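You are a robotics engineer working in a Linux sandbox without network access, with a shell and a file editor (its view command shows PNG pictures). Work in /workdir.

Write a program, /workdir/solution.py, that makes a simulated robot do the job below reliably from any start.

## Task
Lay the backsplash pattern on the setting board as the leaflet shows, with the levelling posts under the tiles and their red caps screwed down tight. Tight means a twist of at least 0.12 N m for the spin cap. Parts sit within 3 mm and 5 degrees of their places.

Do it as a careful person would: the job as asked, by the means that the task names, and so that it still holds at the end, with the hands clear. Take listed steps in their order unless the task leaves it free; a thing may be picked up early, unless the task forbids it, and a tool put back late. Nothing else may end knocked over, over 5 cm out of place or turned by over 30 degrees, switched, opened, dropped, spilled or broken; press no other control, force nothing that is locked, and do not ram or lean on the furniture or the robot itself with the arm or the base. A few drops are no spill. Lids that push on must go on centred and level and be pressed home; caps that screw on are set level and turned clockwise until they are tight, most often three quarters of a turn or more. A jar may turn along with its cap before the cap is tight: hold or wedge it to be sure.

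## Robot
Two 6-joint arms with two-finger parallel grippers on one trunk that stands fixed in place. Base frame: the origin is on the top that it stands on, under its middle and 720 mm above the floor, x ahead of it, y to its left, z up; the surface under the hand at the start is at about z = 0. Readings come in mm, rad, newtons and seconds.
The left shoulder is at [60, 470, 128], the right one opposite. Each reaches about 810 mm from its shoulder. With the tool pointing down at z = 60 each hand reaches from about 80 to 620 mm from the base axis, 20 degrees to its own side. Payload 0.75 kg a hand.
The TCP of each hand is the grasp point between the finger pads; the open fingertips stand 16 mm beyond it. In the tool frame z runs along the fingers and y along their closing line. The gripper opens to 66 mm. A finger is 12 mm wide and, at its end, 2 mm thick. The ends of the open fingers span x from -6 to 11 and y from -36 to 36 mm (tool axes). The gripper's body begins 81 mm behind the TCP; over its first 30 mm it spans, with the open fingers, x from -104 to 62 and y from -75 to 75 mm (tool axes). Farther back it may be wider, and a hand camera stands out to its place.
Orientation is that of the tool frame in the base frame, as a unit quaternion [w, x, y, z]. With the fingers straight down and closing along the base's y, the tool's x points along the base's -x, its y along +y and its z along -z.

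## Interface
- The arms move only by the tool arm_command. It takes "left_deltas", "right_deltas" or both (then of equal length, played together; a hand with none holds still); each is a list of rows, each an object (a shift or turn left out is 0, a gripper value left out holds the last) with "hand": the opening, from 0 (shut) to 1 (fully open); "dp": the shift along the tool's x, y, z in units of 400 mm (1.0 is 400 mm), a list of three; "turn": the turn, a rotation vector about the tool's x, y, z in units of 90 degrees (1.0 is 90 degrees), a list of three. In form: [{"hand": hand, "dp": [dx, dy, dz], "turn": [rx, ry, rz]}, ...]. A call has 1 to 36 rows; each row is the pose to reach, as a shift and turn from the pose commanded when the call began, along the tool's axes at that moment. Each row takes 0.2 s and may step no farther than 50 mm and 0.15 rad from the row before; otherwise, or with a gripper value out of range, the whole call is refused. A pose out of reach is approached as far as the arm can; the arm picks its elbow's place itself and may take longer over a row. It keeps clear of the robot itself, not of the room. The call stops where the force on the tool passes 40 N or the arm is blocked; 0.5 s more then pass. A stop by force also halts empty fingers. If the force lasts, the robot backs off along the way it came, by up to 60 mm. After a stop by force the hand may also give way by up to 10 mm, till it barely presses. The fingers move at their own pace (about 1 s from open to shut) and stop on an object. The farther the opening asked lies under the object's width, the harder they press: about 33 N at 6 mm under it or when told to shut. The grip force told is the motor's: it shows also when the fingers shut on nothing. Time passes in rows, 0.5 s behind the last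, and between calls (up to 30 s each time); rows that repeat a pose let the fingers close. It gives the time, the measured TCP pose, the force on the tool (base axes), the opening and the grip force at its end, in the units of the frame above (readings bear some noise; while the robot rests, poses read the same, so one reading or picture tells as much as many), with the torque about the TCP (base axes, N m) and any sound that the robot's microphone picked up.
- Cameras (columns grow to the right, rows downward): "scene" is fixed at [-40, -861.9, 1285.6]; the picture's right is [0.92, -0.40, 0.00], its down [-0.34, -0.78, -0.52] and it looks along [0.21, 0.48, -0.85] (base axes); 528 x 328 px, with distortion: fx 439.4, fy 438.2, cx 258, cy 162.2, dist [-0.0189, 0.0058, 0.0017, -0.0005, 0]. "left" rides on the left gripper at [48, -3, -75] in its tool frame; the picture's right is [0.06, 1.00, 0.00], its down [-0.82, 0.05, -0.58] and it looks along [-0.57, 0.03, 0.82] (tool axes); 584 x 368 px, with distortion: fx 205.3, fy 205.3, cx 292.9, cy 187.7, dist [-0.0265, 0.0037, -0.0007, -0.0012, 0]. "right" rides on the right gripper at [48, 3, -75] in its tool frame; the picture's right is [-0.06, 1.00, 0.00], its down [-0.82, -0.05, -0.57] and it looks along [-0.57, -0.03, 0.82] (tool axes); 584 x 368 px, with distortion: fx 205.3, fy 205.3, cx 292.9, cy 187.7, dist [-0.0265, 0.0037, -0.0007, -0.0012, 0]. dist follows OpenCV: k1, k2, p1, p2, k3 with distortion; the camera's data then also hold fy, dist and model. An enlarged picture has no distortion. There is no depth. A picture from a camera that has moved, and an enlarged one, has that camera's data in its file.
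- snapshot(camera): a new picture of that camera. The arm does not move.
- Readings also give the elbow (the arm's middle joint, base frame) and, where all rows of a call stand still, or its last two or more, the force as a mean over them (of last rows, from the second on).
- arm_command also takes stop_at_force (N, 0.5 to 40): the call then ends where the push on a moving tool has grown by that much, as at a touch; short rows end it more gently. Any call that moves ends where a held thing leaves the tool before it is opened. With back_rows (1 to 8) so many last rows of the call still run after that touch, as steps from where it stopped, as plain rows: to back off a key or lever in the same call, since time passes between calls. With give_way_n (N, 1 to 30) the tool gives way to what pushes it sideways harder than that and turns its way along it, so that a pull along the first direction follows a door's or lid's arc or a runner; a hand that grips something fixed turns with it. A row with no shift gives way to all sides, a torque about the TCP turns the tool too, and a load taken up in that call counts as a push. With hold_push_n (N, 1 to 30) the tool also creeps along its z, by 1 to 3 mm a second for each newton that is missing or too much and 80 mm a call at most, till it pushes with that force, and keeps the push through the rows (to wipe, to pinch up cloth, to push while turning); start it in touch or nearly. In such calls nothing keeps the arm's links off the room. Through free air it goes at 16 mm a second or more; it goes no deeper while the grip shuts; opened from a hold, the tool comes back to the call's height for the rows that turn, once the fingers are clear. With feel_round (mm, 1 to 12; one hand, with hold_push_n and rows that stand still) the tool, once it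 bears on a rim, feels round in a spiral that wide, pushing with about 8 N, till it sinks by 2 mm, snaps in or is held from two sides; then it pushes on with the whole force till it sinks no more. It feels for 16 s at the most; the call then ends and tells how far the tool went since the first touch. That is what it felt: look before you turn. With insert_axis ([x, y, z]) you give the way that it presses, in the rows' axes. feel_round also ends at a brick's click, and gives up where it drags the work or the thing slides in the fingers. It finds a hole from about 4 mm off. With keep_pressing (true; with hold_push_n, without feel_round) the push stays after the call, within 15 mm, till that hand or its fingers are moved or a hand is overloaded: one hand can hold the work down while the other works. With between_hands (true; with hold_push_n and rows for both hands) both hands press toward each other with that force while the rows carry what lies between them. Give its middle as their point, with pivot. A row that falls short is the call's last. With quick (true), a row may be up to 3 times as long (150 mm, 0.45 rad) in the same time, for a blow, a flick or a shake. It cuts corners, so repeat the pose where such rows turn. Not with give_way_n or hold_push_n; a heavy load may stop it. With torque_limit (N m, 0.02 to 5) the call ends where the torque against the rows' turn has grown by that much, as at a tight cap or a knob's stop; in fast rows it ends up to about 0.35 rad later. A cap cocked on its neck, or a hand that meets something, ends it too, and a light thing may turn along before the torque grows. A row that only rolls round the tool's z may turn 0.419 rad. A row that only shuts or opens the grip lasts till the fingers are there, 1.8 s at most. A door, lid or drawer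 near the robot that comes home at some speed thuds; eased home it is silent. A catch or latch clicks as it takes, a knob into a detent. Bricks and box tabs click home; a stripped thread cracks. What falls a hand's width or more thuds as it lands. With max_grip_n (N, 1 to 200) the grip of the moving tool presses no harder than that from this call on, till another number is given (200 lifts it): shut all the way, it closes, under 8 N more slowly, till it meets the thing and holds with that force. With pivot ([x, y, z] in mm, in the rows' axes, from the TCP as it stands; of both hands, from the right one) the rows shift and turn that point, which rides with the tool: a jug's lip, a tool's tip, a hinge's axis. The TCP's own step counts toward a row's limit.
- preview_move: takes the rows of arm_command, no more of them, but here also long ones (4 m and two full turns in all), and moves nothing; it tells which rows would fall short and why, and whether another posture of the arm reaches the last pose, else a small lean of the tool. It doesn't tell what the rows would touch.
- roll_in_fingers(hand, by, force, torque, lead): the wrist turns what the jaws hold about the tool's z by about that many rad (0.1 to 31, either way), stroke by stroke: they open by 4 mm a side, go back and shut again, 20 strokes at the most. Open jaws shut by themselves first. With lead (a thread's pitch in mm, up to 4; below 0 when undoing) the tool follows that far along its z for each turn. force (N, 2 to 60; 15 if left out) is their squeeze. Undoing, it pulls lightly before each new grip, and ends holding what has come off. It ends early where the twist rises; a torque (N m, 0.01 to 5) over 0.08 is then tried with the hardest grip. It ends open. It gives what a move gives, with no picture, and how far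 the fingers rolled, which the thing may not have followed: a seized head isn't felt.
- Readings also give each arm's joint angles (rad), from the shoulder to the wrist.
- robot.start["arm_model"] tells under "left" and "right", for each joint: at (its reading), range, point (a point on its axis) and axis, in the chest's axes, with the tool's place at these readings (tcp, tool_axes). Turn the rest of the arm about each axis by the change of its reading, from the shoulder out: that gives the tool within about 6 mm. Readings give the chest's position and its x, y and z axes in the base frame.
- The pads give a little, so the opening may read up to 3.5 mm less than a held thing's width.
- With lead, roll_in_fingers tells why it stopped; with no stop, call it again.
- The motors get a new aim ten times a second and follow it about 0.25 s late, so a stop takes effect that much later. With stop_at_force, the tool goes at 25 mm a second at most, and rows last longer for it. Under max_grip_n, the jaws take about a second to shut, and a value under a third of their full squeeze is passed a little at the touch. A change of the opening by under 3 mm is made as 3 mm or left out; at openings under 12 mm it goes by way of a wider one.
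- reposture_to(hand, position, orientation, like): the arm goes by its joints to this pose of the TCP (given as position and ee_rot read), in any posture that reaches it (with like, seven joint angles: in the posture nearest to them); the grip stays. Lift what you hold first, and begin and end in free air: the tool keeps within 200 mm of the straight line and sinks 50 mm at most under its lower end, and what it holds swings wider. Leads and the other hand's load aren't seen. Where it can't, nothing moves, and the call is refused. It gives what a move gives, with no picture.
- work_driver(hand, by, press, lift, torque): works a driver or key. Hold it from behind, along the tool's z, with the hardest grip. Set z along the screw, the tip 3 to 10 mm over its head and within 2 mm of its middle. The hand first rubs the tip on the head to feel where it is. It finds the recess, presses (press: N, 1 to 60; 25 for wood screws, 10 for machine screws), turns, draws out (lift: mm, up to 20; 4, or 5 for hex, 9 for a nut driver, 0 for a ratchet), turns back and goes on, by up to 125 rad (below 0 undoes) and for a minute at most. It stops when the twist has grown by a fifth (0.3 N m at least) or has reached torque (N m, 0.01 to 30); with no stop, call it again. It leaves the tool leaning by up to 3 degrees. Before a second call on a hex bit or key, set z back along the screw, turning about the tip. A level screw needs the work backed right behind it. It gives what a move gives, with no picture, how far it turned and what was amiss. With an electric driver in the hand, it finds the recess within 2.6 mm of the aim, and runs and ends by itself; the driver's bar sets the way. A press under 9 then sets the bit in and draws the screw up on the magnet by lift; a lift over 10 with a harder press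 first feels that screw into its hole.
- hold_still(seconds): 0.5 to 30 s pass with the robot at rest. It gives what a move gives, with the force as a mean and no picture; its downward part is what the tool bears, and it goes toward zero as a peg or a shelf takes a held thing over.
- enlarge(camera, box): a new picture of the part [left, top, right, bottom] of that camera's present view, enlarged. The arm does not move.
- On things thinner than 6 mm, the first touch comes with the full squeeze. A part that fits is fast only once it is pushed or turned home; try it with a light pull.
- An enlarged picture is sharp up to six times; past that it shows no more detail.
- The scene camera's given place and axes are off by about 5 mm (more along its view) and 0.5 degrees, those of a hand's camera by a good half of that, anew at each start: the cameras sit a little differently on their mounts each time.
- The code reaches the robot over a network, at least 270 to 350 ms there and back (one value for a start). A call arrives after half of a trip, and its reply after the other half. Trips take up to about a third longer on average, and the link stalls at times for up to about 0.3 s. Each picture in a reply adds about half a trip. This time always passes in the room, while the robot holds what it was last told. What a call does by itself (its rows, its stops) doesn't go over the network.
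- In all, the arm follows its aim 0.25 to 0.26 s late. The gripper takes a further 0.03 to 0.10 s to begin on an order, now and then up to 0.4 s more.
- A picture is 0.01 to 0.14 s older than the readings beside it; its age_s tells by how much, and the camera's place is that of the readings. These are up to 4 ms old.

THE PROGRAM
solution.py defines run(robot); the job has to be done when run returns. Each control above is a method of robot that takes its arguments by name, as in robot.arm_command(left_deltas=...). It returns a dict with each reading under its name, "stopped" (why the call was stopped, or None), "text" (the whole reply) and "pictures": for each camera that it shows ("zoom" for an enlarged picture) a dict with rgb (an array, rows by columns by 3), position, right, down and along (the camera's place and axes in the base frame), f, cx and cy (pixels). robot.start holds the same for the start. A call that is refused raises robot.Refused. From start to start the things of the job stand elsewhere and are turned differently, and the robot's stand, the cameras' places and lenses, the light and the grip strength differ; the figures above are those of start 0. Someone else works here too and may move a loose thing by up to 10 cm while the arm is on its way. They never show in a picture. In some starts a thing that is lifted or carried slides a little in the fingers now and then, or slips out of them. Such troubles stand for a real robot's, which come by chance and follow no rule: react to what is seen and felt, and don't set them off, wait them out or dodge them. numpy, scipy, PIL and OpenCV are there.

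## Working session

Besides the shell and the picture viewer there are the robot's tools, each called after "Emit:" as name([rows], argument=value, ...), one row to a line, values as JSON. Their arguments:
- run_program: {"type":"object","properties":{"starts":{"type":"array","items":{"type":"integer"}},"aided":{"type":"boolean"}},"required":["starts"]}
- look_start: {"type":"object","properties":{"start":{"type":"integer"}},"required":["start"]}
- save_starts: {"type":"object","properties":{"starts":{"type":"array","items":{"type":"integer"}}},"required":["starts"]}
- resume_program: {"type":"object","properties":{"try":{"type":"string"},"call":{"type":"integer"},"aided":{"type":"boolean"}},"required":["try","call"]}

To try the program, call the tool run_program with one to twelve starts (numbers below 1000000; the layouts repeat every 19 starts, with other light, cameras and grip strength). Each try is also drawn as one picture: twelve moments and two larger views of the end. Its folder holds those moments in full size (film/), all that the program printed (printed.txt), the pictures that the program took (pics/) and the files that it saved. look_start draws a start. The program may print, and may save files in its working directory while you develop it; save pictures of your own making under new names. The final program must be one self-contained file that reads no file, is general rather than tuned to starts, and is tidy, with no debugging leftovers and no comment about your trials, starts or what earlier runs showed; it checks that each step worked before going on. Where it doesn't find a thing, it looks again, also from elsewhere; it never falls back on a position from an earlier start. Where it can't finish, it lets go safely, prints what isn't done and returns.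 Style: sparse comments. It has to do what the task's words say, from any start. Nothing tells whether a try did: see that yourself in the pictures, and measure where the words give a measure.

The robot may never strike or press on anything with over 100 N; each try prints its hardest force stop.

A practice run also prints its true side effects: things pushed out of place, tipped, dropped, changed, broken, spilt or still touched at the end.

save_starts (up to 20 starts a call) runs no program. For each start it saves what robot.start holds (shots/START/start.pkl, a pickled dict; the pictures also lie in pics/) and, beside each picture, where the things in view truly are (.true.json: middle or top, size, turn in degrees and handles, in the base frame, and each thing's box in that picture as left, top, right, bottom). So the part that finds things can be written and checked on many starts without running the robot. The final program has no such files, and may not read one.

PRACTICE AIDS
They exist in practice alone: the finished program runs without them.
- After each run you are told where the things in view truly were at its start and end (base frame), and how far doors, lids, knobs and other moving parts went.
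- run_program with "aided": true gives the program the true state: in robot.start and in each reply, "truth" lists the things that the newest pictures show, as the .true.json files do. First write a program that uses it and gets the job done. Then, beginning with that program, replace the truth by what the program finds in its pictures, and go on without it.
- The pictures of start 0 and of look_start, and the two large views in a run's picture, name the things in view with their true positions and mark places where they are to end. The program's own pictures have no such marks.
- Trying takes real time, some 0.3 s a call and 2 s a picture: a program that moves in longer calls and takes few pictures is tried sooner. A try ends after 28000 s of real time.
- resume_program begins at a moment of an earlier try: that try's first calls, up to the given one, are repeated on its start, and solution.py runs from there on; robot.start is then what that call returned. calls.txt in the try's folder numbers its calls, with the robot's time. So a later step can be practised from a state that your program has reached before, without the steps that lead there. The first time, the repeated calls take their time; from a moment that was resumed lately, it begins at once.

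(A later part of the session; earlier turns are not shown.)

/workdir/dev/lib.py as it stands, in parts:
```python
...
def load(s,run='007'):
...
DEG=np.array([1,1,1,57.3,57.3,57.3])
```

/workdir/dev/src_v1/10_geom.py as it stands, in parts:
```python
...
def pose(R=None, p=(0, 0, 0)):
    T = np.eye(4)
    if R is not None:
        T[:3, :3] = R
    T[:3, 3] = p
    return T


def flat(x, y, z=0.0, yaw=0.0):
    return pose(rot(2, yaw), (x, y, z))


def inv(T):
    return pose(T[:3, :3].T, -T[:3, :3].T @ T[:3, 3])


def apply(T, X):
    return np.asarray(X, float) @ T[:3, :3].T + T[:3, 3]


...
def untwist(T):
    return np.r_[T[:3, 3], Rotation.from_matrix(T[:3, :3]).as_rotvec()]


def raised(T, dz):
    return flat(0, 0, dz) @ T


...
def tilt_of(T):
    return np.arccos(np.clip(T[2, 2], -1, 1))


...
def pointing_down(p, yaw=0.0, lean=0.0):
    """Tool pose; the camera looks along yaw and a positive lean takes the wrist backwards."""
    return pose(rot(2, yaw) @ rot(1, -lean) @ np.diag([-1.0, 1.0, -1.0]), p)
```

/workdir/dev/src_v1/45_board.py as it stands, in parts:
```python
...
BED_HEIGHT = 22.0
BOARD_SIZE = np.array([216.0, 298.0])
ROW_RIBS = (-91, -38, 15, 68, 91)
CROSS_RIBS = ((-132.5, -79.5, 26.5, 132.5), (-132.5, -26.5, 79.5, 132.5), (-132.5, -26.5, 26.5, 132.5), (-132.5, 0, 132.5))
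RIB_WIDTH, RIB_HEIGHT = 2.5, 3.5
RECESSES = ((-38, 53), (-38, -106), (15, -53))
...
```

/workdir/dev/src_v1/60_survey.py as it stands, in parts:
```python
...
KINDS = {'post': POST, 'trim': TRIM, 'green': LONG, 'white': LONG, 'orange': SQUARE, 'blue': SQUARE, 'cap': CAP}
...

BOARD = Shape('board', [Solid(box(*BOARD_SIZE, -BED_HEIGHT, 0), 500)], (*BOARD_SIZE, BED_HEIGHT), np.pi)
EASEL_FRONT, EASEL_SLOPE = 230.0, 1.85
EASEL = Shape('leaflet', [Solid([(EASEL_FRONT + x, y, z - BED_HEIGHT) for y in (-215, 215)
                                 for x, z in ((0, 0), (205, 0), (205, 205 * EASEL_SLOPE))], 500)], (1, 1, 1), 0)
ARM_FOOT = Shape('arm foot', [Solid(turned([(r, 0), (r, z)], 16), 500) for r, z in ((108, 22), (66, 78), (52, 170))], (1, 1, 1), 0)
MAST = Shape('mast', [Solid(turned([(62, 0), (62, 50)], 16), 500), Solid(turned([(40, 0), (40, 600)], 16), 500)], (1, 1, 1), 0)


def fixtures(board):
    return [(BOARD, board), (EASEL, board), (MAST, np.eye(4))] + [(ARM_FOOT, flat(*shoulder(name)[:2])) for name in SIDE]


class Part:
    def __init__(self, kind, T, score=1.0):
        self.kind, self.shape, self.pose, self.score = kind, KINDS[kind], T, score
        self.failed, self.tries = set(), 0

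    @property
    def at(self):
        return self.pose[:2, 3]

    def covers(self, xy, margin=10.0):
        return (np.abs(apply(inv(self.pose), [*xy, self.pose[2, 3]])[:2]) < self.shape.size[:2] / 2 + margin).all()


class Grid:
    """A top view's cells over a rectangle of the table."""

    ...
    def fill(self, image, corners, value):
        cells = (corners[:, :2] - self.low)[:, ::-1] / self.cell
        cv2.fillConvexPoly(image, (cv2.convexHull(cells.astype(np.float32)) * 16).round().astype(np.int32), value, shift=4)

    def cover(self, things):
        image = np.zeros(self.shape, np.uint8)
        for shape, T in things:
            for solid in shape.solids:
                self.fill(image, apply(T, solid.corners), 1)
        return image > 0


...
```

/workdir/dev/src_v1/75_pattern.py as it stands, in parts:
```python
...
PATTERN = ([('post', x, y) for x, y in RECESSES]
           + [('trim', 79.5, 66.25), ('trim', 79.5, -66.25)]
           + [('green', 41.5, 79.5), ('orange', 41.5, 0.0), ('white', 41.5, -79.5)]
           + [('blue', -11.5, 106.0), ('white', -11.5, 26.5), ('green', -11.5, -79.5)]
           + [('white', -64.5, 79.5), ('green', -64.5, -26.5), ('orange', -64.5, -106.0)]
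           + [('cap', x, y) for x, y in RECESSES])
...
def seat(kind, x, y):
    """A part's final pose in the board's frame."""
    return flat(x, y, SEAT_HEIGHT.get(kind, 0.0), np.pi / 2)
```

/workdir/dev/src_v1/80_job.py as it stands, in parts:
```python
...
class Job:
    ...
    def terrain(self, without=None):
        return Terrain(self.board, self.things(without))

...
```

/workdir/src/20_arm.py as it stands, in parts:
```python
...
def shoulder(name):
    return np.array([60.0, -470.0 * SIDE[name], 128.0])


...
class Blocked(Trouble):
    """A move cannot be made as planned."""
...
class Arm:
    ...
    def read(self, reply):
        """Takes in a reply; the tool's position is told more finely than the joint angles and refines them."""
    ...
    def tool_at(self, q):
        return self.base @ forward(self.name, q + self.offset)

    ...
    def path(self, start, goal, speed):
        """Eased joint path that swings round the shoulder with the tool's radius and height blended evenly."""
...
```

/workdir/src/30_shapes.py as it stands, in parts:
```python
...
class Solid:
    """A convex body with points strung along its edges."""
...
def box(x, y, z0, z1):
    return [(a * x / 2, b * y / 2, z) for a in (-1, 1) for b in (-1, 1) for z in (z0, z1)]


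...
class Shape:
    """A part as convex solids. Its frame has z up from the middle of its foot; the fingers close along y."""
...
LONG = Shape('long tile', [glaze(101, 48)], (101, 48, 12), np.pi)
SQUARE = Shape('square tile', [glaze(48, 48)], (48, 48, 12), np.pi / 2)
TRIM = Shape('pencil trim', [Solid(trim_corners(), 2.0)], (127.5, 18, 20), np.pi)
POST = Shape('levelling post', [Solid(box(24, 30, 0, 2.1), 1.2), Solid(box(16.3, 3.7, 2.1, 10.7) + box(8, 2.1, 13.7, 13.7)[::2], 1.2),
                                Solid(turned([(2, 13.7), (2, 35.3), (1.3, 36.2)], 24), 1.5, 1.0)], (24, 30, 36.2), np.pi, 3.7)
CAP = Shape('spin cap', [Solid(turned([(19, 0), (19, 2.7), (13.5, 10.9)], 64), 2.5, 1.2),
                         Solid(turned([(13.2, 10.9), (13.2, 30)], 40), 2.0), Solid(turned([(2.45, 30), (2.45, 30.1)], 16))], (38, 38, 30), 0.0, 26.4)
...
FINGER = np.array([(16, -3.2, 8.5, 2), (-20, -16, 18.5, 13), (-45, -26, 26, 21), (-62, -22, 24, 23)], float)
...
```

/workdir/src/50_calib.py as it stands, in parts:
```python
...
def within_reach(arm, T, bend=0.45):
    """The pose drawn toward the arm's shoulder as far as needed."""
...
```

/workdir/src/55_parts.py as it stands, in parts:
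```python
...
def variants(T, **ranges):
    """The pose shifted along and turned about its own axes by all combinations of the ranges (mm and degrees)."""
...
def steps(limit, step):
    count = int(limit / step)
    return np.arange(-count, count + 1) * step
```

```bash
cd /workdir; python3 - <<'E'
p='src/60_survey.py'; s=open(p).read()
s=s.replace(''', 500)], (*BOARD_SIZE, BED_HEIGHT), np.pi)''',''', 500)])''').replace("(205, 205 * EASEL_SLOPE))], 500)], (1, 1, 1), 0)","(205, 205 * EASEL_SLOPE))], 500)])")
s=s.replace("(52, 170))], (1, 1, 1), 0)","(52, 170))])").replace("16), 500)], (1, 1, 1), 0)","16), 500)])")
s=s.replace('''

def fixtures(board):''','''

def rib_solids():
    ends = [((x, y), (x_next, y)) for x, x_next, ribs in zip(ROW_RIBS, ROW_RIBS[1:], CROSS_RIBS) for y in ribs]
    for x in ROW_RIBS:
        ys = sorted([-132.5, 132.5] + [y + gap for at, y in RECESSES if at == x for gap in (-13.75, 13.75)])
        ends += [((x, a), (x, b)) for a, b in zip(ys[::2], ys[1::2])]
    return [Solid([np.add(corner, (*end, 0)) for end in pair for corner in box(RIB_WIDTH, RIB_WIDTH, 0, RIB_HEIGHT)], 500) for pair in ends]


SPACERS = Shape('ribs', rib_solids())


def fixtures(board):''')
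s=s.replace('''        self.failed, self.tries = set(), 0

    @property
    def at(self):
        return self.pose[:2, 3]
''','''        self.failed, self.tries = set(), 0
        self.colour = self.held = None

    @property
    def at(self):
        return self.pose[:2, 3]

    @property
    def astray(self):
        """Whether it lies anywhere but flat on the table."""
        return self.pose[2, 3] > 2.5 or tilt_of(self.pose) > 0.05
''')
open(p,'w').write(s)
E
cat > src/70_plan.py <<'E'

# ---------------------------------------------------------------- planning

FINGERTIPS = np.array([2.7, 0.0, 16.0])
LEANS = (0.0, 0.12, -0.12, 0.24, -0.24, 0.36, -0.36, 0.48, 0.6)
HOVER = 48.0
# Height of the fingertips and the places along the part where it may be taken. At the first, the camera sees both its ends.
HOLDS = {LONG: (3.5, (-8, 6, -22, 20, -36, 36)), SQUARE: (3.5, (0, 12, -12)), TRIM: (4.0, (-20, -34, -48, 0, 25, 48)),
         CAP: (16.0, (-FINGERTIPS[0],)), POST: (4.5, (0,))}
# Ways to fit the fingers round a part: their play, shift to one side, rise, the margin that they need and the cost.
FITS = ([(14, 0, 0, 8, 0.0), (14, 0, 0, 2, 1.5), (8, 0, 0, 2, 3.0)]
        + [(play, aside, rise, 0, 5.0 + 0.3 * rise ** 2 + cost) for rise in (0, 1.5, 3, 4.5, 5.8)
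           for play, aside, cost in ((8, 0, 0), (14, 5.5, 1), (14, -5.5, 1), (4, 0, 2))]
        + [(4, 0, 2, -2, 22.0)])
FITS.sort(key=lambda fit: fit[-1])


def block(x, y, z, step=12.0):
    return np.stack(np.meshgrid(*(np.linspace(a, b, int((b - a) / step) + 2) for a, b in (x, y)), z), -1).reshape(-1, 3)


# Rail, bracket, camera and wrist of the gripper.
BODY = np.concatenate([block((-18, 18), (-75, 75), (-73, -101)), block((-118, -35), (-22, 22), (-97, -140)),
                       block((38, 62), (-9, 9), (-73, -95)), block((-40, 40), (-40, 40), (-130, -220), 30.0)])


def finger_points(opening):
    rings = np.r_[np.linspace(*FINGER[:2], 15), np.linspace(*FINGER[1:3], 4), FINGER[3:]]
    return np.array([(x, side * (opening / 2 + y), z) for z, x0, x1, thick in rings
                     for side in (-1, 1) for y in (0, thick) for x in np.linspace(x0, x1, 6)])


def underside(shape):
    half = shape.size[:2] / 2
    return block((-half[0], half[0]), (-half[1], half[1]), (0.0,), 7.0)


class Terrain(Grid):
    """Heights of all that stands on the table, or finely of the part of it round a point."""

    def __init__(self, board, things, near=None):
        super().__init__(*(((-200, -950), (950, 950), 2.0) if near is None else (near - 200, near + 200, 0.5)))
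        height, self.grown = np.zeros(self.shape, np.float32), {}
        self.fill(height, apply(board, BOARD.solids[0].corners), BED_HEIGHT)
        for x, y in RECESSES:
            self.fill(height, apply(board @ flat(x, y), box(31, 25, 0, 0)), BED_HEIGHT - 3)
        solids = [apply(T, solid.corners) for shape, T in things if shape not in (EASEL, BOARD) for solid in shape.solids]
        for corners in sorted(solids, key=lambda corners: corners[:, 2].max()):
            self.fill(height, corners, float(corners[:, 2].max()))
        depth = (self.xy - board[:2, 3]) @ board[:2, 0] - EASEL_FRONT
        self.grown[0] = np.where(self.cover([(EASEL, board)]), 10 + EASEL_SLOPE * depth, height).astype(np.float32)

    def under(self, points, margin=0):
        """Greatest height within margin mm of each point."""
        if margin not in self.grown:
            disc = cv2.getStructuringElement(cv2.MORPH_ELLIPSE, (2 * int(abs(margin) / self.cell) + 1,) * 2)
            self.grown[margin] = (cv2.dilate if margin > 0 else cv2.erode)(self.grown[0], disc)
        cells = np.clip(np.round((points[..., :2] - self.low) / self.cell).astype(int), 0, np.array(self.shape) - 1)
        return self.grown[margin][cells[..., 0], cells[..., 1]]

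    def room(self, points, margin):
        return (points[:, 2] - self.under(points, margin)).min()

    def resting(self, shape, poses):
        """The level poses lowered and tilted until the part's foot bears on the terrain."""
        half = shape.size[:2] / 2 - 0.6
        foot = block((-half[0], half[0]), (-half[1], half[1]), (0.0,), 2.2)[:, :2]
        if shape is CAP:
            foot = foot[np.abs(np.linalg.norm(foot, axis=1) - 17) < 1.3]
        else:
            foot = foot[(np.abs(foot) > half - 0.1).any(1) | (np.arange(len(foot)) % 23 == 0)]
        ground = self.under(foot @ poses[:, :2, :2].transpose(0, 2, 1) + poses[:, None, :2, 3])
        foot, slopes = foot.astype(np.float32), np.zeros((len(poses), 2), np.float32)
        for softness in np.geomspace(5, 0.12, 22, dtype=np.float32):
            gaps = ground - slopes @ foot.T
            bearing = np.exp(np.maximum(gaps - gaps.max(1, keepdims=True), -20 * softness) / softness)
            slopes += 1.2 * softness * (bearing @ foot) / bearing.sum(1, keepdims=True) / np.square(half, dtype=np.float32)
        rested = poses.copy()
        rested[:, 2, 3] = (ground - slopes @ foot.T).max(1)
        tilts = np.c_[slopes[:, 1], -slopes[:, 0], np.zeros(len(poses))]
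        rested[:, :3, :3] = poses[:, :3, :3] @ Rotation.from_rotvec(np.arcsin(np.clip(tilts, -0.7, 0.7))).as_matrix()
        return rested


class Grasp:
    """An arm's way to hold a part that lies at a pose; tool is the hand's pose in the part's frame."""

    def __init__(self, shape, T, way, turn):
        self.shape, self.way, self.turn = shape, way, turn
        self.arm, shift, lean = way
        self.pose = T @ flat(0, 0, 0, turn)
        height, shifts = HOLDS[shape]
        self.tool = pointing_down((shift, 0, height + 3 * abs(lean)), 0, lean) @ flat(*-FINGERTIPS)
        self.cost = abs(shift - shifts[0]) / 12 + 12 * lean ** 2 + 2 * abs(lean)
        self.play = self.slack = self.margin = None

    def fit(self, play, aside, rise, margin, cost):
        self.tool = flat(0, aside, rise) @ self.tool
        self.play, self.slack, self.margin = play, play / 2 - abs(aside), margin
        self.cost += cost


def ways_to_hold(arms, shape, leans=LEANS):
    return [(arm, shift, lean) for arm in arms for shift in HOLDS[shape][1] for lean in leans]


def grasps(shape, T, terrain, ways, fits=FITS, skip=()):
    """The cheapest grasp of a part at T, for each way to hold it that can be reached and leaves room."""
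    fingers = {fit[0]: None for fit in fits}
    fingers = {play: finger_points(shape.width + play) for play in fingers}
    found = {}
    for way in ways:
        centre = shoulder(way[0].name)
        if np.linalg.norm(T[:2, 3] - centre[:2]) > 660 + 230 * abs(way[2]):
            continue
        for turn in np.arange(0, 2 * np.pi - 0.01, shape.period or np.pi / 8):
            grasp = Grasp(shape, T, way, turn)
            tool = grasp.pose @ grasp.tool
            high = None if (way, turn) in skip else grasp.arm.joints(raised(tool, HOVER), 0.35)
            low = None if high is None else grasp.arm.joints(tool)
            if low is None or terrain.room(apply(tool, BODY), 8) < 6:
                continue
            for fit in fits:
                if terrain.room(apply(grasp.pose @ flat(0, *fit[1:3]) @ grasp.tool, fingers[fit[0]]), fit[3]) > 0.4:
                    grasp.fit(*fit)
                    own_foot = np.linalg.norm((apply(tool, [(0, -50, -40), (0, 50, -40)]) - centre)[:, :2], axis=1).min()
                    grasp.cost += 3 * (terrain.room(apply(tool, BODY), 16) < 14) + max(150 - own_foot, 0) / 3
                    grasp.cost += 4 * max(0.85 - high[2], 0) + 0.08 * low[5] ** 2 + 2 * max(abs(low[5]) - 2.6, 0)
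                    if way not in found or grasp.cost < found[way].cost:
                        found[way] = grasp
                    break
    return found


def releases(shape, T, terrain, ways):
    return grasps(shape, T, terrain, ways, [(4, 0, 0, 2, 0.0)])


def best_pair(takes, gives):
    pairs = [(takes[way].cost + gives[way].cost, takes[way], gives[way]) for way in takes if way in gives]
    return min(pairs, key=lambda pair: pair[0], default=(np.inf, None, None))


def cheapest(found, count):
    return sorted(found, key=lambda way: found[way].cost)[:count]


def best_relay(shape, takes, gives, terrain):
    """Cost and first leg of the best way to put a part down on a free spot and take it up anew."""
    if not takes or not gives:
        return np.inf, None, None
    ends = [shoulder(cheapest(found, 1)[0][0].name)[:2] for found in (takes, gives)]
    spots = np.dstack(np.meshgrid(np.arange(110, 560, 12), np.arange(-420, 421, 12))).reshape(-1, 2)
    spots = spots[np.argsort(np.max([np.abs(np.linalg.norm(spots - end, axis=1) - 400) for end in ends], axis=0))]
    footprint, best, tried = underside(shape), (np.inf, None, None), 0
    for spot in spots[terrain.under(spots, 16) == 0]:
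        for yaw in np.arange(0, shape.period or 0.1, np.pi / 12):
            T = flat(*spot, 0, yaw)
            if terrain.room(apply(T, footprint), 8) >= 0:
                cost, take, give = best_pair(takes, grasps(shape, T, terrain, cheapest(takes, 5), FITS[:3]))
                if cost < best[0]:
                    cost += best_pair(grasps(shape, T, terrain, cheapest(gives, 6), FITS[:3]), gives)[0]
                    best = min(best, (cost + (terrain.room(apply(T, footprint), 16) < 0), take, give), key=lambda pair: pair[0])
                tried += 1
        if tried > (150 if best[1] else 2000):
            break
    return best


def route(arm, goal, terrain, least=0):
    """Poses that lead the hand, with what it holds, to the goal clear of the terrain and at least so high."""
    low = finger_points(arm.opening)
    if arm.load:
        low = np.r_[low, apply(arm.load.held, underside(arm.load.shape))]

    def room(T):
        return min(terrain.room(apply(T, low), 8), terrain.room(apply(T, BODY), 16) - 4)

    def drawn(T, height, share):
        T = flat(*((shoulder(arm.name) - T[:3, 3]) * (share, share, 0))) @ raised(T, max(height - T[2, 3], 0))
        return within_reach(arm, T, 0.3)

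    start = arm.tool
    enough = min(14.0, room(start) - 2, room(goal) - 2)
    for height, share in [(0, 0)] + [(height, share) for share in (0, 0.15, 0.3, -0.5) for height in (85, 105, 130, 170, 230)]:
        stops = [drawn(start, height, share), drawn(goal, height, share)]
        if height < least or any(T is None for T in stops):
            continue
        stops = [T for T, end in zip(stops, (start, goal)) if np.linalg.norm(T[:3, 3] - end[:3, 3]) > 3] + [goal]
        joints = [arm.q] + [arm.joints(T, 0.2) for T in stops]
        if all(q is not None for q in joints) and all(
                room(arm.tool_at(q)) >= enough for a, b in zip(joints, joints[1:]) for q in arm.path(a, b, 10.0)):
            return stops
    raise Blocked('no free way for the %s hand' % arm.name)
E
cat > /tmp/t31.py <<'E'
exec(open('/workdir/dev/lib.py').read())
B=flat(340,0,22,0.1); laid=[(POST,B@seat(*PATTERN[i])) for i in range(3)]+[(KINDS[k],B@seat(k,x,y)) for k,x,y in PATTERN[3:8]]
t=time.time(); ter=Terrain(B,fixtures(B)+[(SPACERS,B)]+laid,B[:2,3]); print('terrain',time.time()-t)
t=time.time(); ter.under(np.zeros((1,2)),16); ter.under(np.zeros((1,2)),8); print('dilate',time.time()-t)
t=time.time(); Terrain(B,fixtures(B)+laid); print('global',time.time()-t)
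P=B@seat(*PATTERN[9]); 
for d in ((0,0),(1,1),(0,-2),(0,2),(3,0),(0,-8),(0,-20),(0,-40),(-30,0)):
    T=ter.resting(LONG,(P@flat(*d))[None])[0]; print(d,untwist(inv(P)@T)*DEG)
P=B@seat(*PATTERN[0]); ter2=Terrain(B,fixtures(B)+[(SPACERS,B)],B[:2,3])
for d in ((0,0),(1.5,0),(0,1.5),(4,4)):
    T=ter2.resting(POST,(P@flat(*d))[None])[0]; print(d,untwist(inv(P)@T)*DEG)
V=variants(B@seat(*PATTERN[9]),x=steps(60,2.5),y=steps(60,2.5),yaw=steps(32,4)); t=time.time(); ter.resting(LONG,V); print(len(V),time.time()-t)
cv2.imwrite('/tmp/m.png',np.clip(ter.grown[0]*6,0,255).astype(np.uint8)[::-1,::-1])
E
python3 /tmp/t31.py
```

```text
terrain 0.015415668487548828
dilate 0.14856839179992676
global 0.013633966445922852
(0, 0) [ 0.    0.    0.03 -0.04  0.01  0.  ]
(1, 1) [ 1.    1.   17.79 33.33 -5.63  0.  ]
(0, -2) [-0.   -2.    1.81 -4.34  0.05 -0.  ]
(0, 2) [ 0.    2.   17.79 33.31 -5.65  0.  ]
(3, 0) [ 3.   -0.    1.76  0.01 -2.    0.  ]
(0, -8) [ -0.    -8.     6.44 -15.2   -0.02  -0.  ]
(0, -20) [ -0.   -20.     8.46 -19.58  -0.03   0.  ]
(0, -40) [ -0.   -40.    12.82  -4.32   0.02   0.  ]
(-30, 0) [-30.     0.     2.59  -0.01   2.41   0.  ]
(0, 0) [ 0.    0.    0.01  0.01 -0.04 -0.  ]
(1.5, 0) [  1.5    0.     3.41   0.04 -15.74   0.  ]
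(0, 1.5) [ 0.    1.5   1.52  5.93 -0.03  0.  ]
(4, 4) [  4.     4.     4.36   5.8  -12.97   0.  ]
40817 1.3256769180297852
```

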